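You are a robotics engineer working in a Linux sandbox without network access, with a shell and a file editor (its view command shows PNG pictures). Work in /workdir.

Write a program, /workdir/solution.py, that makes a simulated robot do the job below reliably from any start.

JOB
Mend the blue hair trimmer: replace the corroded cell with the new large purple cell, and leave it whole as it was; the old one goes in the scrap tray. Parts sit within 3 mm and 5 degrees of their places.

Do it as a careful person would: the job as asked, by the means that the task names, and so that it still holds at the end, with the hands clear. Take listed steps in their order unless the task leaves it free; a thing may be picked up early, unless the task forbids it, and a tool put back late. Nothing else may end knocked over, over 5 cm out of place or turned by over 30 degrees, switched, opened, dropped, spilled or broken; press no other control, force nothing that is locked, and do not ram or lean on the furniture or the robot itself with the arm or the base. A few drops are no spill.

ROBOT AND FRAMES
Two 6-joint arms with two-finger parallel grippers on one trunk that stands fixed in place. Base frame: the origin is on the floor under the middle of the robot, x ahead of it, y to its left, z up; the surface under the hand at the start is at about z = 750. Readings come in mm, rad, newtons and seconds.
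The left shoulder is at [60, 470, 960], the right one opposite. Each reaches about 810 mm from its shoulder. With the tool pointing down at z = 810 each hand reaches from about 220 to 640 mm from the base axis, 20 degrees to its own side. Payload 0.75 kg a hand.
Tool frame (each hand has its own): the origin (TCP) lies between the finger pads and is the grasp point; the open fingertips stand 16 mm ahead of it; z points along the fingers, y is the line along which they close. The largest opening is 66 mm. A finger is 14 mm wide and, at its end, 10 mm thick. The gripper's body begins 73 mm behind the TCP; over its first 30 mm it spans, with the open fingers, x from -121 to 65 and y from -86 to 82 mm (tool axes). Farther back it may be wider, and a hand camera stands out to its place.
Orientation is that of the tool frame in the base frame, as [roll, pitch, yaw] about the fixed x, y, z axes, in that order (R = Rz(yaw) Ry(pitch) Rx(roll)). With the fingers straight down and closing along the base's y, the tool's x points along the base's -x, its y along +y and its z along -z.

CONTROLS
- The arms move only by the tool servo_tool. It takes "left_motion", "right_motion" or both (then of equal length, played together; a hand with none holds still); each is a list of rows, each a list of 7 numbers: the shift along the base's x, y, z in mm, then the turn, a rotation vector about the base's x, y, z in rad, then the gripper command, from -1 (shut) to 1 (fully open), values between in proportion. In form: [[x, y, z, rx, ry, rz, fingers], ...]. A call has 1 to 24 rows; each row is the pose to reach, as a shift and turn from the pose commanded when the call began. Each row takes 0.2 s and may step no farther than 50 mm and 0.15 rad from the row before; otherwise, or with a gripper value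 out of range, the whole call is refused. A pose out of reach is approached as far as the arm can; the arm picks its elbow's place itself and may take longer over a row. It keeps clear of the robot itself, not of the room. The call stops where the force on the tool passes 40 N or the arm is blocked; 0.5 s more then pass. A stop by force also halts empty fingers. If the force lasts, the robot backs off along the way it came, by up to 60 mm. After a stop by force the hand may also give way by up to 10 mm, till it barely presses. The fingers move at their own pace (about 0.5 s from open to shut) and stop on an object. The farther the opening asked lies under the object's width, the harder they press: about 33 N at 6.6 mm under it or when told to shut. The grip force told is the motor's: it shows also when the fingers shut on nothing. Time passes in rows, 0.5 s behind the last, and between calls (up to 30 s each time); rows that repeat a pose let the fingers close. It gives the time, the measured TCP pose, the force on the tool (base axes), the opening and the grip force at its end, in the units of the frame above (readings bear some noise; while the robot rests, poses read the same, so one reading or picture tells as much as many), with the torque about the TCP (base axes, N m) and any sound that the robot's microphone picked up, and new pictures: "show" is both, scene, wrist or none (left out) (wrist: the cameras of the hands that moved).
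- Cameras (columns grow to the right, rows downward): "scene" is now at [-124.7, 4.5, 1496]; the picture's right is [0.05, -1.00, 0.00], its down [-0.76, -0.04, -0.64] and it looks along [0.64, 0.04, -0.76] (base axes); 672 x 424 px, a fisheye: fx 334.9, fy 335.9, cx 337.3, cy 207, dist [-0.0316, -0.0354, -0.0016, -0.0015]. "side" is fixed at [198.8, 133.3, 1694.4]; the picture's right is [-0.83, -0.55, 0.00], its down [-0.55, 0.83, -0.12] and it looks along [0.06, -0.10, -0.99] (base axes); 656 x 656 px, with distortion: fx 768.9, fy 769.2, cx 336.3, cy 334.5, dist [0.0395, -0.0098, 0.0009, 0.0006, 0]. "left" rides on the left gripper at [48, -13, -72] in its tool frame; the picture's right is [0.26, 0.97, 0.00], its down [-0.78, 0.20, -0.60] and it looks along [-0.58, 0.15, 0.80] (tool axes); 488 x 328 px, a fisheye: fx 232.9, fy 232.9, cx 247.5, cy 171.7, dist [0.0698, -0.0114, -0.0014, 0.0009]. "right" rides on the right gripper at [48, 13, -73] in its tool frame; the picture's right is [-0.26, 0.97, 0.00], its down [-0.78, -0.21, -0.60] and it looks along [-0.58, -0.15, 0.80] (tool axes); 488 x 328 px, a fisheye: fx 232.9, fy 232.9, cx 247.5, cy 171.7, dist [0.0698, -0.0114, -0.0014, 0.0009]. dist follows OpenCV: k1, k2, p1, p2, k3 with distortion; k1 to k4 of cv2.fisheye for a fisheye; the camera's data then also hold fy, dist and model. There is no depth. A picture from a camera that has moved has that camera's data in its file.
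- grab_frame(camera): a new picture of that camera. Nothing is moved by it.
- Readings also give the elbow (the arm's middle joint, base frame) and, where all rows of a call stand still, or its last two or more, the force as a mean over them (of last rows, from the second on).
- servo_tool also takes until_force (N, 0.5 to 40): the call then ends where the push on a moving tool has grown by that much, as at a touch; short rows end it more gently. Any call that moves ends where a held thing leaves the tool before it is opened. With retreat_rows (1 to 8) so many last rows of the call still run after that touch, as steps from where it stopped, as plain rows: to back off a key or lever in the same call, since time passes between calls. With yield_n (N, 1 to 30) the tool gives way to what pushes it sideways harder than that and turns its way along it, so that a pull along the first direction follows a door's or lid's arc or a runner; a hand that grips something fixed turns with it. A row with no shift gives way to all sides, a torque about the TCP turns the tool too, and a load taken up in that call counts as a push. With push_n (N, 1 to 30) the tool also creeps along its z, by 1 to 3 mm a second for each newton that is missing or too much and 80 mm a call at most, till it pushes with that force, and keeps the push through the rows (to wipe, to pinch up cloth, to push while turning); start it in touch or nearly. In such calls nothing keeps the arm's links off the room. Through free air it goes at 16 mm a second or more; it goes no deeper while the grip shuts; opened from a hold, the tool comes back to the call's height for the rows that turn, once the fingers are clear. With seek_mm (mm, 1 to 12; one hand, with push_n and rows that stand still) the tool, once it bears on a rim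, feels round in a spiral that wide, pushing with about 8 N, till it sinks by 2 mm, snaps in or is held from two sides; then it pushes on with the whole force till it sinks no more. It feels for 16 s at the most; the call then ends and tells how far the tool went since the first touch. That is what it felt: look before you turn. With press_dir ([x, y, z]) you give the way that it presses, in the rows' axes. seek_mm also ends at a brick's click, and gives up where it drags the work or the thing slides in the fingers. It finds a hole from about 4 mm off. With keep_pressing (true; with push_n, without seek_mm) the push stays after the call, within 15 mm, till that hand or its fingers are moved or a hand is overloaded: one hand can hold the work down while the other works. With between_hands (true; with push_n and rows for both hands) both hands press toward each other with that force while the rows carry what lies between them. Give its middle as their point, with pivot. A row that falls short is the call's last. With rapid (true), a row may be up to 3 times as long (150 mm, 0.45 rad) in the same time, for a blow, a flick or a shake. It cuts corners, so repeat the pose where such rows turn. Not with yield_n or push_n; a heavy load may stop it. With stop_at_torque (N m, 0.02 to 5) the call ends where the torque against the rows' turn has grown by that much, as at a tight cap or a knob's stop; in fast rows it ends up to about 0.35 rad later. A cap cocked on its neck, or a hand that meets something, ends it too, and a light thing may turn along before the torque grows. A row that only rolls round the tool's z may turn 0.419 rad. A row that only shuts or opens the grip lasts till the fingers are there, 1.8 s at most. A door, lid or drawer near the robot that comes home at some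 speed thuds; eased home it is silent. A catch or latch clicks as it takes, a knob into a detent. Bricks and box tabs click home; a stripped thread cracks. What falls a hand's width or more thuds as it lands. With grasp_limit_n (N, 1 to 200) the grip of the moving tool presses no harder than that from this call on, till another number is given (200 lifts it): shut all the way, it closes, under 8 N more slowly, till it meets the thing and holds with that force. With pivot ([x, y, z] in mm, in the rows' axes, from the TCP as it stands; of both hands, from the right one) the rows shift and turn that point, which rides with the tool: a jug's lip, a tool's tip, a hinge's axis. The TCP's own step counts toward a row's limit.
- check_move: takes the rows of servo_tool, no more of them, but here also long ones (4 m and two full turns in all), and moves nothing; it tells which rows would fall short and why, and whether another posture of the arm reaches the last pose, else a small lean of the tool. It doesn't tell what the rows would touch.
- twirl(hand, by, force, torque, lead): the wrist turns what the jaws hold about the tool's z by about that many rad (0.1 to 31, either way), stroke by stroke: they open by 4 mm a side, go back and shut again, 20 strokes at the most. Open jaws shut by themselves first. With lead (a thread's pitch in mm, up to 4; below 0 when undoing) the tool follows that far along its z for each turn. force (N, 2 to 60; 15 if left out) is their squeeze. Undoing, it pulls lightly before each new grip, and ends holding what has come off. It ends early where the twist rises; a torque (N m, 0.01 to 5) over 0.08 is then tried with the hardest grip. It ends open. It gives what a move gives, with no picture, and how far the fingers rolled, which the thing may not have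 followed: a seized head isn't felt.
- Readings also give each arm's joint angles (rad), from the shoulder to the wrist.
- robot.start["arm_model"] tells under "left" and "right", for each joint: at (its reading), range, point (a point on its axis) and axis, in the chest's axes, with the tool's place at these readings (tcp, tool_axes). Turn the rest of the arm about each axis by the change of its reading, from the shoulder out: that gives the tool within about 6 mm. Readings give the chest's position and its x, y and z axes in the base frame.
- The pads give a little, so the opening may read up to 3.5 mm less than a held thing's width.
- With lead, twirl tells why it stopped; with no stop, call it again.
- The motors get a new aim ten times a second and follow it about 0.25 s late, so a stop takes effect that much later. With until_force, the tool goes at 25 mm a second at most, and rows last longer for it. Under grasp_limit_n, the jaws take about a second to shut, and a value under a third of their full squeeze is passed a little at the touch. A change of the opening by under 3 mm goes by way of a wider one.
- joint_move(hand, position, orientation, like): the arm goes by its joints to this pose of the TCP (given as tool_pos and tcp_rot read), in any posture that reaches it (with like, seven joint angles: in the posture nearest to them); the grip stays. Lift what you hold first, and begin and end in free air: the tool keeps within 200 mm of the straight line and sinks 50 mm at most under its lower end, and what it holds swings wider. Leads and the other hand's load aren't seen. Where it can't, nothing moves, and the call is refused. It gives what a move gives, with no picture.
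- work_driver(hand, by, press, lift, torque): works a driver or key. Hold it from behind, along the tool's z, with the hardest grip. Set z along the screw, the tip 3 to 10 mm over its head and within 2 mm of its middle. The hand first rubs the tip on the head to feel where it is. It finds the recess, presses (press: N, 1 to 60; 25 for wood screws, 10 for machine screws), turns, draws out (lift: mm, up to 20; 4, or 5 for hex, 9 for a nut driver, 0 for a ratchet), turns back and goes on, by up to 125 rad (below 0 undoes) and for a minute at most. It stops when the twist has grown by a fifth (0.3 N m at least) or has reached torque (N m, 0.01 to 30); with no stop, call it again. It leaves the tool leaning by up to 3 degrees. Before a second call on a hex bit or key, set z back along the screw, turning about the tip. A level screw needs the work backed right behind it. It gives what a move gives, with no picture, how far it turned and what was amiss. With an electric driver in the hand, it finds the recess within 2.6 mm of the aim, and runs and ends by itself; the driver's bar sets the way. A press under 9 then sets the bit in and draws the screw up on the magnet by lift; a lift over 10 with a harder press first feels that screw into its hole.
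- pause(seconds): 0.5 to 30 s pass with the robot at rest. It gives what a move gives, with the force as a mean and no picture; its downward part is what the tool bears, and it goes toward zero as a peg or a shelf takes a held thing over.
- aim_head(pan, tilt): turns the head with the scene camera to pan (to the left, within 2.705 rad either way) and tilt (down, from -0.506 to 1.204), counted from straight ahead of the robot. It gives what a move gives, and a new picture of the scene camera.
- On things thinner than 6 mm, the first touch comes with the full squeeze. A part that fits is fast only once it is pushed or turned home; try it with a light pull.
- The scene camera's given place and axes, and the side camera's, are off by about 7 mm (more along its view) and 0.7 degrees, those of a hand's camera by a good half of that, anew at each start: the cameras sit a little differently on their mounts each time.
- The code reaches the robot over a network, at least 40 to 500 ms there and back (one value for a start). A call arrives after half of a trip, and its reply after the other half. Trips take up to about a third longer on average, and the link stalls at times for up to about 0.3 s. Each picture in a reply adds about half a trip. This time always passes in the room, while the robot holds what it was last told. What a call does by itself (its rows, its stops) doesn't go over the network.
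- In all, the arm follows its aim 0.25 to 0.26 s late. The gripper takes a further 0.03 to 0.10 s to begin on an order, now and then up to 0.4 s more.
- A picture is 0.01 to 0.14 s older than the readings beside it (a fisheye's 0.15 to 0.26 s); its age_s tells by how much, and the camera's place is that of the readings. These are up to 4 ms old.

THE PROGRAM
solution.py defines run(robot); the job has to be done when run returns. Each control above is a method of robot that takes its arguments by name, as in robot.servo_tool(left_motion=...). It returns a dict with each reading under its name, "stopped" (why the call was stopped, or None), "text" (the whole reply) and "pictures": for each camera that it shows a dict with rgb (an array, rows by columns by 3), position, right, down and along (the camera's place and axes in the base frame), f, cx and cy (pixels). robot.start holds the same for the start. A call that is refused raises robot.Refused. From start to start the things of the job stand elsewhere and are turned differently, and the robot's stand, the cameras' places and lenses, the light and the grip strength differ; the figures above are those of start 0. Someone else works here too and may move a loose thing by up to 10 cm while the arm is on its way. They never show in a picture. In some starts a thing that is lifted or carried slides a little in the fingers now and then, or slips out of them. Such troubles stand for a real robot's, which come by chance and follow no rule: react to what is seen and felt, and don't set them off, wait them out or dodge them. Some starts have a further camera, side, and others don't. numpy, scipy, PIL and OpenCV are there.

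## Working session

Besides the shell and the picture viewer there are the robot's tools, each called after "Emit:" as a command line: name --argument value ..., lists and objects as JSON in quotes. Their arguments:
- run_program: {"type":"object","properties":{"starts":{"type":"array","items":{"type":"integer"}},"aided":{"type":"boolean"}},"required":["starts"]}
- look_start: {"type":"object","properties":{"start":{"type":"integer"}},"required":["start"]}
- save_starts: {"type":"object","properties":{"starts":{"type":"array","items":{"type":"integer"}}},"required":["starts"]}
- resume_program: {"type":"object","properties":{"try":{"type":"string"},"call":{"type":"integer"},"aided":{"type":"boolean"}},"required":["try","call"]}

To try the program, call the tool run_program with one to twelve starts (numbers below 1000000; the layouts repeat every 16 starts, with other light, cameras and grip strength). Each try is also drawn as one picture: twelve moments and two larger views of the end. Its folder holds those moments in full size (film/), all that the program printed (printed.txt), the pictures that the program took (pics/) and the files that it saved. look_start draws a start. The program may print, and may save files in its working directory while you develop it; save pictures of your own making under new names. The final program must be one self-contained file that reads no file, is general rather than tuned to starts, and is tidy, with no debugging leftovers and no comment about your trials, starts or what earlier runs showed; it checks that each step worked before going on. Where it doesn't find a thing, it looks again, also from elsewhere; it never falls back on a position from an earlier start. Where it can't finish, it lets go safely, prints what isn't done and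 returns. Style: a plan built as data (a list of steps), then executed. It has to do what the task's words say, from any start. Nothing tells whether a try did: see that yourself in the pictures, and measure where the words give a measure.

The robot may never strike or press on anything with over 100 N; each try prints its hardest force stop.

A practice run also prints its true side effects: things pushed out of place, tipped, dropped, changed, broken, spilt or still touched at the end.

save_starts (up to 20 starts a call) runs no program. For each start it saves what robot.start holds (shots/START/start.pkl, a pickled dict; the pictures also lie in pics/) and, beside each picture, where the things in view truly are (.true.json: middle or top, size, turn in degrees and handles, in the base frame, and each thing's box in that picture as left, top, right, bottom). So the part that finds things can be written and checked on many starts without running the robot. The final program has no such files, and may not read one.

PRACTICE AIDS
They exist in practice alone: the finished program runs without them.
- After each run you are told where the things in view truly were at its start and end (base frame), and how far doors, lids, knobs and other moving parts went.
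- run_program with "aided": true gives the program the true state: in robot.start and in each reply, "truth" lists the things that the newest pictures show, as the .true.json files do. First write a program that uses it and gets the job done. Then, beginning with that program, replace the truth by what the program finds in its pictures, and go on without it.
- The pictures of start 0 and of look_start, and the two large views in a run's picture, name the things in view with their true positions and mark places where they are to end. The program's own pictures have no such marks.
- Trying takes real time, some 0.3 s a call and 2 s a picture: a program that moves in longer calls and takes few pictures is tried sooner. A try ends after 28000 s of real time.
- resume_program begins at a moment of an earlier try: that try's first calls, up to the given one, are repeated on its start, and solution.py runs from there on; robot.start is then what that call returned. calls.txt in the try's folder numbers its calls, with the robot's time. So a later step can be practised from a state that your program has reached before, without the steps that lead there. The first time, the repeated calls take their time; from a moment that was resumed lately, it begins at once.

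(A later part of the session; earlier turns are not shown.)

```bash
cd /workdir && ls && wc -l src/*.py && cat solution.py && cat devsol.py && ls runs | tail -20
```

```text
__pycache__
bak
build.py
cal.py
cams.pkl
data.py
dev.py
devsol.py
ed.py
final.py
g.sh
header.txt
kin.py
lib.py
mont.py
opar.pkl
opar2.pkl
opar3.pkl
open_cases.pkl
par.pkl
par2.pkl
pics
runs
seen.pkl
shots
shp.py
solution.py
src
start0
studies_h.pkl
t1.py
t10.py
t11.py
t12.py
t13.py
t14.py
t15.py
t16.py
t17.py
t18.py
t19.py
t2.py
t20.py
t21.py
t22.py
t3.py
t30.py
t31.py
t32.py
t33.py
t34.py
t35.py
t36.py
t37.py
t38.py
t39.py
t4.py
t40.py
t41.py
t42.py
t43.py
t44.py
t45.py
t46.py
t47.py
t48.py
t49.py
t5.py
t6.py
t7.py
t8.py
t9.py
tools_list.py
tr.py
v
  178 src/a_geometry.py
   44 src/c_camera.py
  151 src/d_fit.py
  159 src/e_shapes.py
  203 src/e_top.py
   77 src/f_belief.py
  147 src/g_arm.py
  323 src/h_hand.py
  137 src/i_plan.py
  461 src/j_job.py
 1880 total
import sys,os; sys.path.insert(0,'/workdir')
import dev
k=int(os.getcwd().split('start')[-1])
dev.SEED=1
run=dev.harness(dev.job_run if k==64 else lambda px: dev.drill_slips(px,{'trimmer':k%2,'cover':2,'new cell':1,'corroded cell':1},misfit=k%3==2))
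import sys; sys.path.insert(0,'/workdir')
import dev
run=dev.harness(dev.job_run)
040_start50
040_start57
040_start58
040_start59
041_start50
041_start57
041_start59
041_start60
041_start61
041_start62
042_start64
042_start65
042_start66
042_start67
043_start60
043_start62
043_start64
043_start68
043_start69
043_start71
```

```bash
cd /workdir && cat src/j_job.py
```

```text
# ---------------------------------------------------------------- the job

HEAD_AIMS = [(0.1, 0.95), (0.55, 0.9), (-0.45, 0.9)]
ATTEMPTS = 9


class Part(Thing):
    """A thing that has a seat in the trimmer."""

    def __init__(self, belief, name, shape, fitting, seated):
        super().__init__(belief, name, shape)
        self.fitting, self.seated = fitting, seated


class Job:
    def __init__(self, robot):
        self.rig = Rig(robot)
        self.hands = self.left, self.right = self.rig.hands
        belief = self.rig.belief
        self.trimmer = Thing(belief, "trimmer", CLOSED)
        self.tray = Thing(belief, "scrap tray", scrap_tray())
        self.cover = Part(belief, "cover", COVER, COVER_FITTING, True)
        self.old_cell = Part(belief, "corroded cell", loose_cell("pink"), CELL_FITTING, True)
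        self.new_cell = Part(belief, "new cell", loose_cell("purple"), CELL_FITTING, False)
        self.things = [self.trimmer, self.tray, self.cover, self.old_cell, self.new_cell]
        self.head_error = np.zeros(3)
        self.bare = self.home = None

    # ---- finding things

    def head_view(self, pan, tilt):
        self.park()
        self.rig.call("aim_head", pan=pan, tilt=tilt)
        view = self.rig.picture("scene")
        view.pose = shifted(view.pose, self.head_error)
        return view

    def viewpoints(self):
        """Pictures of the bench from the head, then from the hands held high over it."""
        for pan, tilt in HEAD_AIMS:
            yield self.head_view(pan, tilt)
        for hand, outward in zip(self.hands, (1, -1)):
            for x, y in ((300, 120), (300, 340), (450, 300), (420, 160)):
                self.work_with(hand).hover(tool_pose((x, y * outward, BENCH_Z + 190), 0, 0.3))
                yield hand.look()

    def look_at(self, thing):
        """Hold a hand's camera close above a thing; gives the hand, or None if neither gets there."""
        place = (*transform(thing.pose, thing.shape.middle)[:2], BENCH_Z + 105 + 20 * thing.askew)
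        options = [(hand, tool_pose(place, yaw_of(thing.pose) + heading, lean), 0.15 * abs(math.sin(heading)))
                   for hand in self.hands for heading in np.radians([0, 90, 180, 270]) for lean in (0.3, 0.6)]
        hand, tool, _ = max(options, key=lambda option: min(option[0].margin(option[1]), 0.3)
                            - apart(option[0].pose, option[1])[0] / 5000 - option[2])
        if hand.margin(tool) < 0:
            return None
        self.work_with(hand).hover(tool)
        return hand

    def examine(self, thing):
        """Look at a thing from close above; False if it isn't there."""
        hand = self.look_at(thing)
        if not hand or not thing.askew or thing.shape.colour != "blue":
            return bool(hand) and hand.find(thing)
        for frame in self.likely_places(hand.look(), thing, within(150, thing.pose[:3, 3]))[:1]:
            thing.put(frame)
            return (self.look_at(thing) or hand).study(thing)
        return False

    def likely_places(self, view, thing, region=True):
        """Where a picture shows a thing's colours within reach, on the open bench rather than in the clutter."""
        reach = within(700, self.left.kinematics.shoulder) | within(700, self.right.kinematics.shoulder)
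        region = region & reach & (cv2.blur(np.float32(self.bare), (81, 81)) > 0.25)
        return [frame for frame, _ in sightings(view, thing.shape, region, 3)]

    def hunt(self, thing, views):
        """Follow up what the pictures show of a thing, until a hand's camera has it."""
        last = thing.pose
        region = thing.shape.colour != "black" or within(200, last[:3, 3])
        for view in views:
            for frame in self.likely_places(view, thing, region):
                thing.put(frame)
                if self.examine(thing):
                    return
        thing.pose, thing.lost = last, True
        raise Failure(f"the {thing.name} is nowhere to be seen")

    def need(self, *things):
        """Find those of the things that have been lost, and see how they lie."""
        for thing in things:
            if thing.lost:
                thing.askew |= isinstance(thing, Part)
                if thing.shape is UPTURNED:
                    thing.shape = COVER
                if thing.pose is None or not self.examine(thing):
                    self.hunt(thing, self.viewpoints())
                if thing.askew:
                    self.see_how_it_lies(thing)

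    def see_how_it_lies(self, thing):
        """A fallen thing may lie flat on the bench, in its seat, or askew on something; the cover on its back, too."""
        if thing is self.cover and thing.pose[2, 2] < 0:
            thing.shape = UPTURNED
            thing.put(thing.pose @ UPTURN, 5)
        gaps = self.room(thing).free[footprint(thing)]
        if gaps.size and gaps.mean() > 0 and tilt_of(thing.shape, thing.pose) < (0.35 if gaps.min() > 0 else 0.13):
            thing.askew = False
            thing.put(thing.pose, 5)
        elif thing.shape.round or (thing.shape is COVER and self.rig.snapped):
            miss = inverse(self.trimmer.pose @ thing.fitting.seat) @ thing.pose
            if norm(miss[:2, 3]) < 8 and miss[2, 3] < 8 and miss[0, 0] > 0.99 and tilt_of(thing.shape, miss) < 0.13:
                self.seat(thing)

    def seat(self, part):
        part.seated, part.pose, part.askew, self.trimmer.shape = True, None, False, part.fitting.fitted

    def room(self, without=None):
        things = [thing for thing in self.things if thing is not without and thing.pose is not None]
        return Room(self.bare, things, self.rig.taken, self.rig.snags)

    def spots(self, thing, near):
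        return list(self.room(thing).spots(thing.shape, near, None if thing is self.trimmer else self.trimmer))

    # ---- moving things

    def park(self):
        for hand in self.hands:
            hand.park()

    def work_with(self, hand):
        """Get the other hand out of the way."""
        self.hands[hand is self.left].park()
        return hand

    def fingertips_on(self, thing, point):
        """The best hand, and its pose in a thing's frame, for coming down on a point with the shut fingertips."""
        touches = [Grasp(fingertips_at((0, 0, 0), heading, lean), 0, 0, cost) for heading, lean, cost in LEANS]
        place = pose(transform(thing.pose, point), rotation(UP * yaw_of(thing.pose)))
        cost, hand, _, tool = min(ways_to_take(self.hands, place, touches, self.room(thing)), key=lambda way: way[0])
        if cost == math.inf:
            thing.lost = True
            raise Failure(f"no hand gets at the {thing.name}")
        return self.work_with(hand), inverse(thing.pose) @ tool

    def drag_clear(self, thing):
        """Make room for the fingers round a thing. A cell is drawn lengthwise, so that it doesn't roll."""
        outline, free = transform(thing.pose, thing.shape.hull), self.room(thing).free
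        ways = [length * rotation(UP * (yaw_of(thing.pose) + turn))[:, 0] for length in (20, 35, 50, 70, 90)
                for turn in np.radians(range(0, 360, 180 if thing.shape.round else 30))]
        way = max(ways, key=lambda way: min(at_points(free, outline + way).min(), 25) - norm(way) / 10)
        point = (0, 0, 9) if thing.shape.round else (24, 0, 14 if thing.shape is UPTURNED else 27)
        hand, touch = self.fingertips_on(thing, point)
        hand.shove(thing, touch, way, DRAG_FORCE)

    def topple(self, cover):
        """Push the upper edge of a steeply leaning cover away from what it leans on, so that it comes to lie flat."""
        outward = -np.sign(cover.pose[2, 1]) * rotation(UP * yaw_of(cover.pose))[:, 1]
        middle, top = transform(cover.pose, COVER.middle), transform(cover.pose, COVER.hull)[:, 2].max()
        start = np.r_[(middle - 42 * outward)[:2], max(top - 11, BENCH_Z + 30)]
        hand, touch = self.fingertips_on(cover, transform(inverse(cover.pose), start))
        hand.shove(cover, touch, 48 * outward, 0)

    def turn_over(self, cover):
        """Turn over a cover that lies on its back; if there is no room for that, take it elsewhere first."""
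        room = self.room(cover)

        def awkwardness(frame):
            return min(cost for cost, *_ in ways_to_take(self.hands, frame, OVERTURNING_GRASPS, room))

        if cover.askew or awkwardness(cover.pose) > 3:
            self.move(cover, COVER_GRASPS, self.spots(cover, cover.pose)[::3], lambda spot: 5 * awkwardness(spot))
        if cover.shape is UPTURNED and not cover.askew:
            overturned = cover.pose @ pose(2 * COVER.middle, TOOL_DOWN)
            self.move(cover, OVERTURNING_GRASPS, self.spots(cover, overturned)[::3])

    def pick_up_for(self, thing, grasps, goals, extra=lambda goal: 0.0):
        """Pick a thing up so that it can be put at one of the goals; if no hand can do both, hand it on."""
        room = self.room(thing)

        def transfer_from(frame, extra=lambda goal: 0.0):
            usable = [grasp for grasp in grasps if thing.askew or thing.shape.round or not grasp.roll]
            return cheapest_transfer(ways_to_take(self.hands, frame, usable, room), goals, room, extra)

        transfer = transfer_from(thing.pose, extra)
        if transfer.hand is None and len(goals) < 20:
            self.move(thing, grasps, self.spots(thing, goals[0][1])[::7], lambda spot: transfer_from(spot).cost)
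            transfer = transfer_from(thing.pose)
        if transfer.hand is None:
            thing.lost = True
            raise Failure(f"no hand can move the {thing.name} as is needed")
        if blocks(thing.pose @ transfer.grasp.aim, transfer.grasp.opening, room):
            self.drag_clear(thing)
            raise Failure(f"there was no room for the fingers round the {thing.name}")
        self.rig.tell(transfer.hand, "plan", transfer)
        self.work_with(transfer.hand).pick_up(thing, transfer.grasp)
        return transfer

    def move(self, thing, grasps, goals, extra=lambda goal: 0.0):
        transfer = self.pick_up_for(thing, grasps, goals, extra)
        transfer.hand.put_down(transfer.goal)
        self.need(thing)

    def lay_aside(self, part):
        """See that a part, unless it sits in the trimmer, lies level and the right way up, clear of the trimmer."""
        for _ in range(ATTEMPTS):
            self.need(part)
            if part.seated:
                return
            if part is self.cover and abs(part.pose[2, 1]) > 0.55:
                self.topple(part)
            elif part.shape is UPTURNED:
                self.turn_over(part)
            elif part.askew or (footprint(part, 23) & footprint(self.trimmer)).any():
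                self.move(part, part.fitting.grasps, self.spots(part, part.pose)[::3])
            else:
                return
        raise Failure(f"the {part.name} won't lie flat")

    def onward(self, hand, goals):
        """The best of the goals for what a hand holds."""
        transfer = cheapest_transfer(way_held(hand), goals, self.room())
        if transfer.hand is None:
            self.rig.taken.clear()
            raise Failure(f"the {hand.side} hand can't take the {hand.load.name} where it has to go")
        self.rig.tell(hand, "plan", transfer)
        return transfer

    def set_aside(self, hand):
        """Put what a hand holds on a free part of the bench."""
        hand.put_down(self.onward(hand, self.spots(hand.load, hand.pose @ hand.held)).goal)

    def bring_within_reach(self):
        """Lay the trimmer where both hands can work on it, unless it lies so already."""
        room = self.room(self.trimmer)
        grasps = [(self.left, NOSE_HOLD), (self.right, COVER_PULL), (self.left, SIDE_HOLD), (self.right, CELL_PULL)]

        def awkwardness(frame, least_margin=0.08):
            total = 0.0
            for hand, grasp in grasps if self.cover.seated else grasps[2:]:
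                if total < math.inf:
                    tool = frame @ grasp.frame
                    total += strain(hand, tool, least_margin) + crowding(tool, grasp.opening, room)
            return total

        if self.trimmer.askew or awkwardness(self.trimmer.pose, 0.04) > 25:
            self.move(self.trimmer, TRIMMER_GRASPS, self.spots(self.trimmer, self.trimmer.pose), awkwardness)

    def pull_off(self, part):
        """The left hand holds the trimmer down; the right one pulls a part off it and keeps it."""
        fitting = part.fitting
        self.bring_within_reach()
        self.work_with(self.left).take(self.trimmer, fitting.hold)
        self.left.press(fitting.hold_force)
        self.right.take(self.trimmer, fitting.pull)
        start, held_at = self.right.pose, self.left.pose
        self.right.adopt(part, fitting.pull._replace(frame=inverse(fitting.seat) @ fitting.pull.frame))
        part.seated, self.trimmer.shape = False, fitting.bare
        for height in (5, 10, 16, 24, CARRY_HEIGHT):
            self.right.line(raised(start, height), step=8)
            self.rig.tell(self.right, f"pull {height}", start)
        parting = (self.right.pose - start)[2, 3] - (self.left.pose - held_at)[2, 3]
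        if parting < 20 or self.left.width < fitting.hold.width - 6:
            self.right.line(start, step=8)
            self.right.load = None
            self.seat(part)
            raise Failure(f"the {part.name} doesn't come off")
        self.rig.snapped = False
        self.left.let_go()
        self.left.park()
        self.right.confirm_load()

    def fetch(self, part, goals):
        """Get a part into a hand, off the trimmer or from where it lies. `goals` gives where it may go."""
        if not part.seated:
            return self.pick_up_for(part, part.fitting.grasps, goals())
        self.pull_off(part)
        return self.onward(self.right, goals())

    def offer(self, hand, part, aside):
        """Let a held part down onto its seat, aimed a little aside, and press it; False if it stays high."""
        seat = part.fitting.seat
        lookouts = [shifted(seat, np.multiply(part.fitting.lookout, (1, side, 1))) for side in (1, -1)]
        lookouts.sort(key=lambda place: apart(self.trimmer.pose @ place, hand.pose)[0])
        hand.carry(raised(self.trimmer.pose @ seat, CARRY_HEIGHT))
        hand.sight(self.trimmer, lookouts)
        hand.carry(raised(self.trimmer.pose @ seat, 24))
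        hand.confirm_load()
        aim = self.trimmer.pose @ shifted(seat, aside)
        hand.line(raised(aim @ inverse(hand.held), 18))
        hand.settle(raised(aim @ inverse(hand.held), 16))
        if hand.lower(aim, (12, 9, 6, 3, 0), 6) > 9:
            return False
        hand.push_home(PUSH_FORCE)
        return True

    def set_in(self, part):
        """Carry a loose part to its seat, press it in and let go.

        If it stays high, it is offered a little along the trimmer; if it doesn't snap, a little across.
        """
        fitting, self.rig.snapped = part.fitting, False
        self.bring_within_reach()
        hand = self.pick_up_for(part, fitting.grasps, [(0, self.trimmer.pose @ fitting.seat)]).hand
        along, across = [1.5, -1.5], list(fitting.shifts)
        down = self.offer(hand, part, (0, 0, 0))
        while not down or (across and not self.rig.snapped):
            hand.relax()
            hand.line(raised(hand.pose, 25), step=8)
            if not down and not along:
                raise Failure(f"the {part.name} doesn't go down into its seat")
            down = self.offer(hand, part, (0, across.pop(0), 0) if down else (along.pop(0), 0, 0))
        self.seat(part)
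        self.trimmer.put(self.trimmer.pose, 5)
        self.leave(hand, part)

    def press_home(self, part):
        """Press with the shut fingertips on a part that lies in its seat."""
        hand, touch = self.fingertips_on(self.trimmer, part.fitting.press_point)
        hand.approach(self.trimmer, touch, 0)
        hand.push_home(PUSH_FORCE + 4)
        self.leave(hand, part)

    def leave(self, hand, part):
        """Let go of a part in the trimmer and, if it has snapped in, see that the whole looks as it should."""
        hand.let_go(part.fitting.clearance)
        if self.rig.snapped:
            hand.track(self.trimmer, 50)

    def install(self, part):
        """Put a part into the trimmer; tells whether it has snapped in."""
        self.lay_aside(part)
        self.need(self.trimmer)
        if not part.seated:
            self.set_in(part)
        if not self.rig.snapped:
            self.press_home(part)
        return self.rig.snapped

    # ---- steps

    def survey(self):
        view = self.head_view(*HEAD_AIMS[0])
        self.bare = bare_bench(view)
        self.hunt(self.trimmer, itertools.chain([view], self.viewpoints()))
        for frame, _ in sightings(view, CLOSED, within(50, self.trimmer.pose[:3, 3]), 1):
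            if apart(frame, self.trimmer.pose)[0] < 35:
                self.head_error += self.trimmer.pose[:3, 3] - frame[:3, 3]
                view.pose = shifted(view.pose, self.trimmer.pose[:3, 3] - frame[:3, 3])
        self.bare = bare_bench(view)
        for thing in (self.new_cell, self.tray):
            seen = self.likely_places(view, thing)
            if seen:
                thing.put(seen[0])
            else:
                self.hunt(thing, self.viewpoints())
        for thing in (self.trimmer, self.new_cell, self.tray):
            self.bare |= footprint(thing, 15)
        self.home = self.trimmer.pose

    def take_cover_off(self):
        cover = self.cover
        self.lay_aside(cover)
        if cover.seated:
            self.need(self.trimmer)
            self.pull_off(cover)
            self.set_aside(self.right)
            self.lay_aside(cover)

    def scrapped(self):
        if self.old_cell.pose is None:
            return False
        ends = transform(inverse(self.tray.pose) @ self.old_cell.pose, [(-30, 0, 0), (30, 0, 0)])
        return covered(ends, -58, 58, 46).all() and ends[:, 2].mean() < 26

    def scrap_old_cell(self):
        self.need(self.old_cell, self.tray, self.trimmer)
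        if self.scrapped():
            return
        self.lay_aside(self.cover)
        places = [(abs(math.sin(yaw)) * 3, flat_pose(0, 0, yaw, 13)) for yaw in np.radians(range(0, 360, 20))]
        transfer = self.fetch(self.old_cell, lambda: [(cost, self.tray.pose @ place) for cost, place in places])
        place = inverse(self.tray.pose) @ transfer.goal
        transfer.hand.sight(self.tray, [raised(place, CARRY_HEIGHT + 10)])
        transfer.hand.set_down(self.tray.pose @ place, askew=True)
        self.need(self.old_cell)
        if not self.scrapped():
            raise Failure("the corroded cell missed the scrap tray")

    def fit_new_cell(self):
        if not self.install(self.new_cell):
            self.pull_off(self.new_cell)
            raise Failure("the new cell doesn't snap in")

    def put_cover_on(self):
        """A cover that an earlier try has left loose on the trimmer is looked at afresh and taken off again."""
        cover = self.cover
        if cover.seated and not self.rig.snapped:
            cover.seated, cover.askew, cover.lost, self.trimmer.shape = False, True, True, LOADED
            cover.put(self.trimmer.pose)
        if not self.install(cover):
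            raise Failure("the cover doesn't snap in")

    def put_trimmer_back(self):
        self.need(self.trimmer)
        distance, turn = apart(self.home, self.trimmer.pose)
        if distance > 20 or turn > 0.17 or self.trimmer.askew:
            self.move(self.trimmer, TRIMMER_GRASPS, [(0, self.home)])

    # ---- trouble

    def clear_hands(self):
        """Set down what is still held, let go and park."""
        for hand in self.hands:
            if hand.load and hand.width < EMPTY_WIDTH:
                thing, place = hand.load, hand.pose @ hand.held
                thing.askew = thing.lost = True
                thing.put(flat_pose(*place[:2, 3], yaw_of(place), thing.shape.rest_z + 6))
                hand.load = None
            if not hand.load and not hand.parked:
                hand.let_go(CELL_FITTING.clearance)
                hand.park()
        for hand in self.hands:
            if hand.load:
                hand.relax()
                hand.rise()
                self.set_aside(hand)
        self.park()

    def attempt(self, step):
        """Do a step, recovering from trouble and trying again; False if it can't be done."""
        for attempt in range(ATTEMPTS):
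            try:
                if attempt:
                    self.clear_hands()
                step(self)
                return True
            except (Failure, self.rig.robot.Refused) as failure:
                print(f"Trouble: {failure}")
        return False


PLAN = [
    ("find the trimmer, the new cell and the scrap tray", Job.survey),
    ("take the cover off", Job.take_cover_off),
    ("put the corroded cell in the scrap tray", Job.scrap_old_cell),
    ("fit the new cell", Job.fit_new_cell),
    ("put the cover back on", Job.put_cover_on),
    ("put the trimmer back where it lay", Job.put_trimmer_back),
    ("take the hands clear", Job.park),
]


def run(robot):
    job = Job(robot)
    for index, (name, step) in enumerate(PLAN):
        if not job.attempt(step):
            job.attempt(Job.clear_hands)
            print("Not done: " + "; ".join(name for name, _ in PLAN[index:]))
            return
    print("Done: the trimmer has its new cell and is closed; the corroded cell is in the scrap tray.")
```

```bash
cd /workdir && cat src/h_hand.py
```

```text
# ---------------------------------------------------------------- hands

HOVER = 80.0
CARRY_HEIGHT = 45.0
EMPTY_WIDTH = 10.0


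# frame: the tool's pose in the thing's frame; opening: before closing; width: as read when holding;
# cost: how much less it is liked; roll: by how much the thing has to roll into the closing fingers;
# route: tool poses, in the frame of the thing's goal, that turn it over on the way there.
class Grasp(namedtuple("Grasp", "frame opening width cost roll route", defaults=(0.0, 0.0, ()))):
    @property
    def aim(self):
        """The tool's pose in the thing's frame before the fingers close."""
        return turned(self.frame, (self.roll, 0, 0), transform(self.frame, FINGERTIPS - (0, 0, 4)))


class Hand(Arm):
    """An arm with its camera and with what it holds."""

    def __init__(self, rig, side):
        super().__init__(rig, side)
        self.given_mount = inverse(self.read_pose) @ View(rig.reply["pictures"][side]).pose
        self.mount, self.mount_samples = self.given_mount, []
        self.load = self.grasp = self.held = None
        outward = 1 if side == "left" else -1
        self.rest = tool_pose((270, 400 * outward, 960), -0.4 * outward)
        self.parked = False

    def send(self, commands):
        self.parked = False
        super().send(commands)
        if self.load and self.width < EMPTY_WIDTH:
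            raise Failure(f"the {self.load.name} has slipped out of the fingers")

    def look(self, at_load=False):
        """A picture from the hand, with the camera's corrected pose and with what is in the way masked."""
        view = self.rig.picture(self.side)
        if self.width > 60 and len(self.mount_samples) < 7:
            self.measure_mount(view)
        view.pose = self.pose @ self.mount
        for hand in self.rig.hands:
            if apart(self.pose, hand.pose)[0] < 200:
                for finger in finger_solids(hand.width):
                    view.hide(finger, hand.pose)
        if self.load and not at_load:
            view.hide(Solid(self.load.shape.hull), self.pose @ self.held)
        return view

    def measure_mount(self, view):
        """Where the camera really sits, from where it sees the fingertips."""
        result = best_fit(view, finger_edges(self.width), inverse(self.given_mount),
                          (4, 4, 4, 0.003, 0.003, 0.003), lattice((12, 9, 12), (1.5, 1.5, 1.5)))
        if result.share > 0.7:
            self.mount_samples.append(difference(self.given_mount, inverse(result.seen)))
            self.mount = moved(self.given_mount, np.median(self.mount_samples, axis=0))

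    def match(self, view, thing, frame):
        """Fit a thing's shape to a picture near a pose."""
        tilt = self.rig.belief.tilt_doubt(self) + 0.015 + 0.1 * thing.askew
        roll = 0.001 if thing.shape.round else tilt
        shifts = lattice((20, 20, 20 if thing.askew else 12), (2, 2, 4))
        result = best_fit(view, thing.shape.edges, inverse(view.pose) @ frame, (20, 20, 8, roll, tilt, 0.1),
                          shifts, np.radians([-7, -3.5, 0, 3.5, 7]))
        return result._replace(share=0.0) if miscoloured(view, thing.shape, result.seen) else result

    def find(self, thing, view=None, earlier=0):
        """Look for a thing where it was, then round about. Finding it also corrects the readings.

        What is found is averaged with so many earlier looks, if it agrees with them.
        """
        view = view or self.look()
        self.rig.belief.drift(self)
        best = self.match(view, thing, thing.pose)
        if best.share < 0.8 and (thing.shape.round or not thing.askew):
            for frame in itertools.chain(*sightings(view, thing.shape, within(150, thing.pose[:3, 3]), 2)):
                result = self.match(view, thing, frame)
                if result.share > max(best.share + (0.05 if apart(thing.pose, frame)[1] < 1.5 else 0.18), 0.7):
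                    best = result
        self.rig.note(self, view, thing, best)
        if best.share < 0.6:
            return False
        found = view.pose @ best.seen
        distance, turn = apart(thing.pose, found)
        if distance > 30 or turn > 0.25 or thing.askew:
            thing.put(found)
        thing.lost = False
        self.rig.belief.update(self, thing, found, best.information, 1 / (1 + earlier * (distance < 8)))
        return True

    def study(self, thing):
        """Work out from three sides how the cover or the closed trimmer has fallen."""
        start, views = self.pose, [self.look()]
        for angle in (0.45, -0.45):
            path = self.level_path(self.pose, turned(start, thing.pose[:3, 0] * angle, thing.pose[:3, 3]))
            if path:
                self.follow(path)
                views.append(self.look())
        thing.put(fallen_pose(views, thing.shape, thing.pose))
        return self.find(thing, views[-1])

    def track(self, thing, tolerance, sure=True):
        """See that a thing still lies within so many mm of where it was taken to be."""
        before = thing.pose
        if not self.find(thing) and sure:
            thing.lost = True
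            raise Failure(f"the {thing.name} isn't where it was")
        distance, turn = apart(before, thing.pose)
        if distance > tolerance or turn > 0.35:
            raise Failure(f"the {thing.name} lies elsewhere")

    def check_load(self):
        """Measure how the held thing sits in the fingers; False if that can't be made out."""
        view = self.look(at_load=True)
        roll = 0.001 if self.load.shape.round else 0.03
        result = best_fit(view, self.load.shape.edges, inverse(self.mount) @ self.held,
                          (10, 2, 6, roll, 0.15, 0.03), lattice((14, 2, 8), (2, 2, 2)))
        self.rig.note(self, view, self.load, result)
        if result.share >= 0.5:
            self.held = self.mount @ result.seen
        return result.share >= 0.5

    def confirm_load(self):
        if not self.check_load():
            raise Failure(f"the {self.load.name} doesn't sit in the fingers as it should")

    def hover(self, target):
        """Go, open, from anywhere to a pose over the bench."""
        self.rise()
        self.grip(FULL_OPENING)
        self.swing(target)

    def rise(self):
        """Get clear of the things on the bench: up, then back along the fingers."""
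        lacking = BENCH_Z + 52 - self.pose[2, 3]
        if lacking > 3:
            self.line(drawn_up(self.pose, lacking), step=8)
        lacking = BENCH_Z + 90 - self.pose[2, 3]
        if lacking > 10 and self.margin(backed(self.pose, lacking + 10)) > 0:
            self.line(backed(self.pose, lacking + 10))

    def park(self):
        if not self.parked:
            if self.pose[2, 3] < BENCH_Z + 140:
                self.hover(self.rest)
            self.jump(self.rest)
            self.parked = True

    def approach(self, thing, frame, opening):
        """Bring the tool to a pose in a thing's frame, looking at the thing all the way down."""
        self.hover(backed(thing.pose @ frame, HOVER))
        self.track(thing, 35)
        self.grip(opening)
        self.line(drawn_up(thing.pose @ frame, 30))
        self.track(thing, 15)
        self.line(drawn_up(thing.pose @ frame, 24))
        self.settle(drawn_up(thing.pose @ frame, 22))
        self.line(thing.pose @ frame, step=6)

    def take(self, thing, grasp):
        """Close the fingers on a thing."""
        try:
            self.approach(thing, grasp.aim, grasp.opening)
            self.track(thing, 8, sure=False)
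            self.settle(thing.pose @ grasp.aim)
            self.rig.tell(self, "at grasp", thing.pose @ grasp.aim)
            if (self.pose - thing.pose @ grasp.aim)[2, 3] > 3 + 3 * thing.askew:
                raise Hindered(f"the fingers don't get round the {thing.name}")
        except Hindered:
            self.rig.snags.append(thing.pose @ grasp.aim)
            raise
        self.grip(0)
        self.rig.tell(self, "gripped", thing.pose @ grasp.aim)
        if abs(self.width - grasp.width) > 2.5:
            thing.lost = True
            raise Failure(f"the fingers didn't close on the {thing.name}")
        thing.put(thing.pose, 4)

    def adopt(self, thing, grasp):
        """From now on a thing goes with the fingers."""
        self.load, self.grasp, self.held, thing.pose = thing, grasp, inverse(grasp.frame), None

    def pick_up(self, thing, grasp):
        self.take(thing, grasp)
        self.adopt(thing, grasp)
        self.line(raised(self.pose, CARRY_HEIGHT), step=10)
        self.check_load()

    def carry(self, place):
        """Take the held thing to a pose, keeping it level."""
        path = self.level_path(self.pose, place @ inverse(self.held))
        if path is None:
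            raise Failure(f"the {self.load.name} can't be carried there")
        self.follow(path)

    def sight(self, target, places):
        """Carry the held thing to places in the frame of another thing, and see from there where that lies."""
        for _ in range(3):
            before, seen = target.pose, 0
            for place in places:
                if self.margin(target.pose @ place @ inverse(self.held)) > 0.01:
                    self.carry(target.pose @ place)
                    seen += self.find(target, earlier=seen)
                if apart(before, target.pose)[0] > 30:
                    break
            else:
                if seen:
                    return
                break
        target.lost = True
        raise Failure(f"the {target.name} isn't where it was")

    def lower(self, place, heights, give):
        """Let the held thing down by steps until it falls behind by so many mm; gives its height over a pose."""
        target = place @ inverse(self.held)
        for height in heights:
            self.line(raised(target, height), step=8)
            self.rig.tell(self, f"lower {height}", target)
            if self.pose[2, 3] - target[2, 3] - height > give:
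                break
        return self.pose[2, 3] - target[2, 3]

    def push_home(self, most_force):
        """Press down harder and harder, until a step past the snap or up to so many newtons."""
        for _ in range(most_force // 4):
            snapped = self.rig.snapped
            self.press(4)
            self.rig.tell(self, "press", self.pose)
            if snapped:
                break

    def let_go(self, clearance=12.0):
        """Stop pressing, open by so many mm, and rise."""
        self.load = None
        self.relax()
        self.grip(min(max(self.opening, self.width + clearance), FULL_OPENING))
        self.rise()

    def put_down(self, goal):
        """Bring the held thing to a pose and leave it there."""
        try:
            (self.turn_over if self.grasp.route else self.set_down)(goal)
        except Hindered:
            self.rig.taken.append(goal[:2, 3])
            raise

    def set_down(self, goal, askew=False):
        """Let the held thing down until it rests, let go, and see it lie there."""
        thing = self.load
        self.carry(raised(goal, CARRY_HEIGHT))
        measured = self.check_load()
        heights = (14, 7, 3, -1, -5, -9, -13)
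        height = self.lower(goal, heights if measured else (35, 28, 21) + heights, 3)
        if measured and height > 11 + 4 * len(self.rig.taken):
            self.line(raised(goal @ inverse(self.held), CARRY_HEIGHT))
            raise Hindered(f"something is in the way of the {thing.name}")
        thing.lost = not measured or height > 11
        thing.askew = askew or thing.lost
        thing.put(goal, 5)
        self.let_go()
        if not thing.lost:
            self.track(thing, 50)

    def turn_over(self, goal):
        """Lead the held cover along the route that lays it the right way up."""
        cover, tools = self.load, [goal @ tool for tool in self.grasp.route]
        self.carry(tools[0] @ self.held)
        self.follow(tools[1:])
        self.rig.tell(self, "turned over", tools[-1])
        cover.askew = cover.lost = True
        cover.put(goal)
        self.let_go()

    def shove(self, thing, touch, way, force):
        """Move the shut fingertips a level way from a pose at a thing, pressing down with so many newtons."""
        self.approach(thing, touch, 0)
        self.settle(thing.pose @ touch)
        thing.lost = True
        self.press(force)
        end = self.pose[:3, 3] + way
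        for _ in range(2):
            rest = (end - self.pose[:3, 3]) * (1, 1, 0)
            self.send([shifted(self.command, rest * share) for share in np.linspace(0, 1, int(norm(rest) / 4) + 2)])
        self.rig.tell(self, "dragged", shifted(thing.pose @ touch, way))
        self.let_go()
        thing.put(shifted(thing.pose, way))


class Rig:
    """The robot, its latest readings, and what it has heard and felt.

    snapped: whether the part being worked on is snapped in, by the sounds; taken: places where something was in
    the way of a held thing; snags: tool poses that a hand didn't get to.
    """

    def __init__(self, robot):
        self.robot = robot
        self.reply = robot.start
        self.snapped = True
        self.taken, self.snags = [], []
        self.belief = Belief()
        self.hands = [Hand(self, "left"), Hand(self, "right")]

    def call(self, name, **arguments):
        self.reply = self.listen(getattr(self.robot, name)(**arguments))
        return self.reply

    def picture(self, camera):
        return View(self.listen(self.robot.grab_frame(camera=camera))["pictures"][camera])

    def listen(self, reply):
        heard = str(reply.get("heard"))
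        if "snap" in heard or "pop" in heard:
            self.snapped = heard.rfind("snap") > heard.rfind("pop")
        return reply

    def note(self, *details):
        pass

    def tell(self, *details):
        pass
```

```bash
cd /workdir && cat src/g_arm.py src/i_plan.py
```

```text
# ---------------------------------------------------------------- arms

# Joint friction and sag: how far the command leads a joint (rad) when it moves one way or the other.
LEAD_RISING = np.array([0.001, -0.005, 0.001, 0.005, 0.002, 0.001])
LEAD_FALLING = np.array([-0.001, -0.035, -0.014, -0.003, -0.005, -0.001])
JOINT_STIFFNESS = np.array([34.0, 205.0, 175.0, 8.0, 29.0, 8.0])
FULL_OPENING = 66.0
MAX_ROWS = 24
BEARING_FORCE = 14.0  # an upward force beyond what the joints' friction shows


class Arm:
    """One arm. Poses are true ones: the readings, corrected by what its camera has seen."""

    def __init__(self, rig, side):
        self.rig, self.side = rig, side
        self.kinematics = Kinematics(rig.reply, side)
        self.command = self.read_pose
        self.opening = FULL_OPENING
        self.offset, self.turn = np.zeros(3), np.eye(3)
        self.states = rig.belief.extend(self, [5] * 3 + [0.04] * 3)
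        self.last_look = self.read_pose

    def reading(self, name):
        return self.rig.reply[f"{self.side}_{name}"]

    @property
    def read_pose(self):
        return pose(self.reading("tool_pos"), Rotation.from_euler("xyz", self.reading("tcp_rot")).as_matrix())

    @property
    def pose(self):
        read = self.read_pose
        return pose(read[:3, 3] + self.offset, self.turn @ read[:3, :3])

    @property
    def width(self):
        return self.reading("width")

    def correct(self, change):
        self.offset, self.turn = self.offset + change[:3], rotation(change[3:]) @ self.turn

    def as_read(self, frame):
        return pose(frame[:3, 3] - self.offset, self.turn.T @ frame[:3, :3])

    def margin(self, frame):
        return self.kinematics.margin(self.as_read(frame))

    def send(self, commands):
        """Play commanded poses."""
        fingers = float(np.clip(2 * self.opening / FULL_OPENING - 1, -1, 1))
        for first in range(0, len(commands), MAX_ROWS):
            part = commands[first:first + MAX_ROWS]
            rows = [[*map(float, difference(self.command, frame)), fingers] for frame in part]
            reply = self.rig.call("servo_tool", **{self.side + "_motion": rows})
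            self.command = part[-1]
            if reply["stopped"] or "out of reach" in reply["text"]:
                for arm in self.rig.hands if reply["stopped"] else [self]:
                    arm.command = arm.read_pose
                reason = reply["stopped"] or f"the {self.side} arm fell short"
                raise (Failure if "held thing" in reason else Hindered)(reason)

    def lead(self):
        """How far the command is ahead of each joint now."""
        return self.kinematics.joints(self.command) - self.kinematics.joints(self.read_pose)

    def follow(self, path):
        """Pass through poses, commanding each joint ahead by what its friction takes."""
        before, lead = self.kinematics.joints(self.read_pose), self.lead()
        commands = [self.command]
        for frame in path:
            q = self.kinematics.joints(self.as_read(frame))
            rising, falling = q - before > 0.002, q - before < -0.002
            lead = np.where(rising, LEAD_RISING, np.where(falling, LEAD_FALLING, lead))
            before = np.where(rising | falling, q, before)
            change = difference(commands[-1], self.kinematics.forward(q + lead))
            count = math.ceil(max(norm(change[:3]) / 45, norm(change[3:]) / 0.14, 1))
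            commands += [moved(commands[-1], change * (i + 1) / count) for i in range(count)]
        self.send(commands[1:] + commands[-1:])

    def line(self, target, step=20.0):
        start = self.pose
        change = difference(start, target)
        count = math.ceil(max(norm(change[:3]) / step, norm(change[3:]) / 0.07, 1))
        self.follow([moved(start, change * (i + 1) / count) for i in range(count)])

    def swing(self, target):
        """Long move by the joints, in an arch over the straight line."""
        start = self.pose
        first, last = (self.kinematics.joints(self.as_read(frame)) for frame in (start, target))
        arch = min(0.3 * norm(target[:3, 3] - start[:3, 3]), 50)
        path = [start]
        for share in np.linspace(0, 1, 201):
            read = self.kinematics.forward(first + (last - first) * share)
            frame = pose(read[:3, 3] + self.offset, self.turn @ read[:3, :3])
            height = start[2, 3] + (target[2, 3] - start[2, 3]) * share + 4 * arch * share * (1 - share)
            lifted = raised(frame, max(height - frame[2, 3], 0))
            frame = lifted if self.margin(lifted) > 0 else frame
            change = difference(path[-1], frame)
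            if norm(change[:3]) > 24 or norm(change[3:]) > 0.1 or share == 1:
                path.append(frame)
        self.follow(path[1:])

    def level_path(self, start, end):
        """A path that keeps a held thing level, or None if the arm can't follow any."""
        return next((path for path in level_paths(start, end) if min(map(self.margin, path)) > 0), None)

    def settle(self, target):
        """Creep onto a pose that is already near: a joint that has stuck short is led a little more."""
        for tolerance in (0.7, 0.8, 1.0, 1.3, 1.6, 2.0, 2.4):
            miss = difference(self.pose, target)
            if norm(miss[:3]) < tolerance and norm(miss[3:]) < 0.012 * tolerance:
                return
            if miss[2] < -1 and self.reading("force")[2] > BEARING_FORCE:
                return self.relax()
            q, lead = self.kinematics.joints(self.as_read(target)), self.lead()
            way = q - self.kinematics.joints(self.read_pose)
            lead = np.where(way > 0.001, np.maximum(lead, LEAD_RISING - 0.002),
                            np.where(way < -0.001, np.minimum(lead, LEAD_FALLING + 0.002), lead))
            self.send([self.kinematics.forward(q + lead)] * 2)

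    def wind_to(self, q):
        start = self.kinematics.joints(self.command)
        self.send([self.kinematics.forward(start + (q - start) * share) for share in (0.33, 0.67, 1, 1)])

    def press(self, force):
        """Press down harder by so many newtons, by winding up each joint by its share."""
        torques = self.kinematics.torques(self.kinematics.joints(self.read_pose), -UP * force)
        self.wind_to(self.kinematics.joints(self.command) + torques / JOINT_STIFFNESS)

    def relax(self):
        """Stay in place and stop pressing."""
        self.wind_to(self.kinematics.joints(self.read_pose) + (LEAD_RISING + LEAD_FALLING) / 2)

    def grip(self, opening):
        if opening != self.opening:
            self.opening = opening
            self.send([self.command] * 3)

    def jump(self, target):
        """Move by joint_move, which also makes the commanded pose known."""
        read = self.as_read(target)
        self.rig.call("joint_move", hand=self.side, position=read[:3, 3].tolist(),
                      orientation=Rotation.from_matrix(read[:3, :3]).as_euler("xyz").tolist())
        self.command = read


# ---------------------------------------------------------------- choosing hands, grasps and places

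# The left hand holds the trimmer down while the right one pulls.
NOSE_HOLD = Grasp(tool_pose((-78, 0, 22), math.pi, 0.5), FULL_OPENING, 41.5)
COVER_PULL = Grasp(tool_pose((-14, 0, 32.5), 0, 0.5), FULL_OPENING, 45)
SIDE_HOLD = Grasp(tool_pose((-22, 0, 18.5), math.pi, 0.58), FULL_OPENING, 45)
CELL_PULL = Grasp(fingertips_at((43, 0, 7), 0, 0.25), 19, 16.4)

LEANS = [(heading, lean, 4 * abs(lean - 0.25)) for heading in (0, math.pi) for lean in (0, 0.25, 0.45)]
ROLLS = (0, -0.2, 0.2)


def grasps_across(places, z, best):
    """Grasps across the width of the cover or the trimmer, at places along it."""
    return [Grasp(fingertips_at((x, 0, z), heading, lean), opening, 2 * BODY_HALF_WIDTH(x),
                  cost + abs(x - best) / 15 + 15 * abs(roll) + (FULL_OPENING - opening) / 5, roll)
            for x in places for heading, lean, cost in LEANS for roll in ROLLS for opening in (FULL_OPENING, 55)]


def overturning_grasp(end, lean):
    """A grasp near one end of a cover that lies on its back.

    The hand swings it on past hanging straight down, leans its far end on the bench, and lowers it about that
    end, so that it turns between the fingers.
    """
    x, foot = (68, (-59, 0, RIM_Z)) if end > 0 else (-42, (92, 0, RIM_Z))
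    frame, axis = fingertips_at((x, 0, 16), 0 if end > 0 else math.pi, lean), np.array([0, -end, 0])

    def tool(pitch, slip, height):
        cover = turned(UPTURN, axis * pitch, foot)
        return raised(turned(cover @ frame, axis * slip, transform(cover, (x, 0, 21.5))), height)

    route = [tool(1.15, slip, 30) for slip in np.linspace(math.pi - 1.15, 0, 21)]
    route += [tool(1.15, 0, height) for height in (20, 10, 0)]
    route += [tool(pitch, np.interp(pitch, (0, 0.8, 1.15), (2.2, 0.35, 0)), np.interp(pitch, (0, 0.8), (4, -8)))
              for pitch in np.linspace(1.15, 0, 25)]
    return Grasp(frame, FULL_OPENING, 2 * BODY_HALF_WIDTH(x), route=route)


TRIMMER_GRASPS = grasps_across((-20, 5, 30), 4.5, 5)
COVER_GRASPS = grasps_across((-44, -12, 12, 36, 66), 16, 12)
OVERTURNING_GRASPS = [overturning_grasp(end, lean) for end in (1, -1) for lean in (0.4, 0.55)]
# Fingers that lean toward the plus end grip farther from it, to clear the ribs of the cell's cradle.
CELL_GRASPS = [Grasp(fingertips_at((-8 + 13 * lean * bool(heading), 0, -4), heading, lean), opening, 16.4,
                     cost + 15 * abs(roll) + (32 - opening) / 3, roll)
               for roll in ROLLS for heading, lean, cost in LEANS for opening in (32, 25)]

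# How a part goes into the trimmer. seat: its pose there; fitted, bare: the trimmer's shape with and without it;
# hold, hold_force: how the trimmer is held down while the part is pulled off by the grasp pull; grasps: for
# picking it up loose; lookout: where to hold it to see past it; shifts: sideways, to try if it doesn't snap;
# clearance: how far the fingers can open at the seat; press_point: where the fingertips may press it home,
# clear of the switch.
Fitting = namedtuple("Fitting", "seat fitted bare hold hold_force pull grasps lookout shifts clearance press_point")
COVER_FITTING = Fitting(pose(), CLOSED, LOADED, NOSE_HOLD, 8, COVER_PULL, COVER_GRASPS, (0, 66, 32), (2.5, -2.5, 0),
                        12, (30, 0, 27))
CELL_FITTING = Fitting(CELL_SEAT, LOADED, EMPTY, SIDE_HOLD, 15, CELL_PULL, CELL_GRASPS, (0, 26, 26), (),
                       2.2, (52, 0, 22))
PUSH_FORCE = 12
DRAG_FORCE = 9
GRIPPER_BODY = [(-118, 0, -80), (62, 0, -73), (0, 86, -73), (0, -86, -73), (50, 0, -170)]

Transfer = namedtuple("Transfer", "cost hand grasp goal")


def strain(hand, tool, least_margin=0.03):
    """The cost of working at a tool pose close to the arm's limits."""
    margin = hand.margin(tool) if transform(tool, GRIPPER_BODY)[:, 2].min() > BENCH_Z + 10 else -1
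    if margin > least_margin:
        margin = min(margin, hand.margin(raised(tool, CARRY_HEIGHT)), hand.margin(backed(tool, HOVER)))
    return (max(0.25 - margin, 0) / 0.08) ** 2 if margin > least_margin else math.inf


def finger_ends(tool, opening):
    return transform(tool, [(3, side * (opening / 2 + 6), 16) for side in (1, -1)])


def blocks(tool, opening, room):
    """How much speaks against a tool pose: a finger on another thing of the job, and each snag near it."""
    ends, changes = finger_ends(tool, opening), [difference(tool, snag) for snag in room.snags]
    return (int(((at_points(room.clear, ends) < 7) & (ends[:, 2] < BENCH_Z + 14)).any())
            + sum(norm(change[:3]) < (35 if norm(change[3:]) < 0.15 else 10) for change in changes))


def overhang(tool, room):
    """The cost of having the gripper's body low over anything but free bench."""
    body = transform(tool, GRIPPER_BODY)
    lowness = np.clip((BENCH_Z + 85 - body[:, 2]) / 50, 0, 1)
    return lowness @ np.square(np.clip(16 - at_points(room.free, body), 0, 45) / 15)


def crowding(tool, opening, room):
    """The cost of having the fingers or the gripper's body close to the bench or to other things."""
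    ends = finger_ends(tool, opening)
    heights = ends[:, 2] - BENCH_Z
    lacking = np.clip(16 - at_points(room.free, ends), 0, 30) * (heights < 22)
    sunk = np.maximum(5 * abs(tool[2, 1]) - heights, 0)
    return (np.square(lacking / 8).sum() + np.square(sunk).sum() + overhang(tool, room)
            + 30 * blocks(tool, opening, room))


def cheapest_transfer(starts, goals, room, extra=lambda goal: 0.0):
    """The cheapest way to take a thing from one of (cost, hand, grasp, tool pose) to one of (cost, pose).

    `extra` is a further cost of a goal that takes longer to work out.
    """
    best = Transfer(math.inf, None, None, None)
    starts = sorted(starts, key=lambda start: start[0])
    for goal_cost, goal in sorted(goals, key=lambda goal: goal[0]):
        if goal_cost + starts[0][0] >= best.cost:
            break
        goal_cost += extra(goal)
        for start_cost, hand, grasp, tool in starts:
            if goal_cost + start_cost >= best.cost:
                break
            cost = goal_cost + start_cost
            arrival, *working = grasp.route[::6] or [raised(grasp.frame, CARRY_HEIGHT), grasp.frame]
            for frame in working:
                if cost < best.cost:
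                    cost += strain(hand, goal @ frame) / len(working) + overhang(goal @ frame, room)
            if cost < best.cost and hand.level_path(raised(tool, CARRY_HEIGHT), goal @ arrival):
                best = Transfer(cost, hand, grasp, goal)
    return best


def ways_to_take(hands, frame, grasps, room):
    """(cost, hand, grasp, tool pose) for a thing that lies at a pose."""
    for grasp in grasps:
        tool = frame @ grasp.aim
        for hand in hands:
            yield grasp.cost + strain(hand, tool) + crowding(tool, grasp.opening, room), hand, grasp, tool


def way_held(hand):
    """The like for what a hand holds already."""
    return [(0.0, hand, hand.grasp._replace(frame=inverse(hand.held)), raised(hand.pose, -CARRY_HEIGHT))]
```

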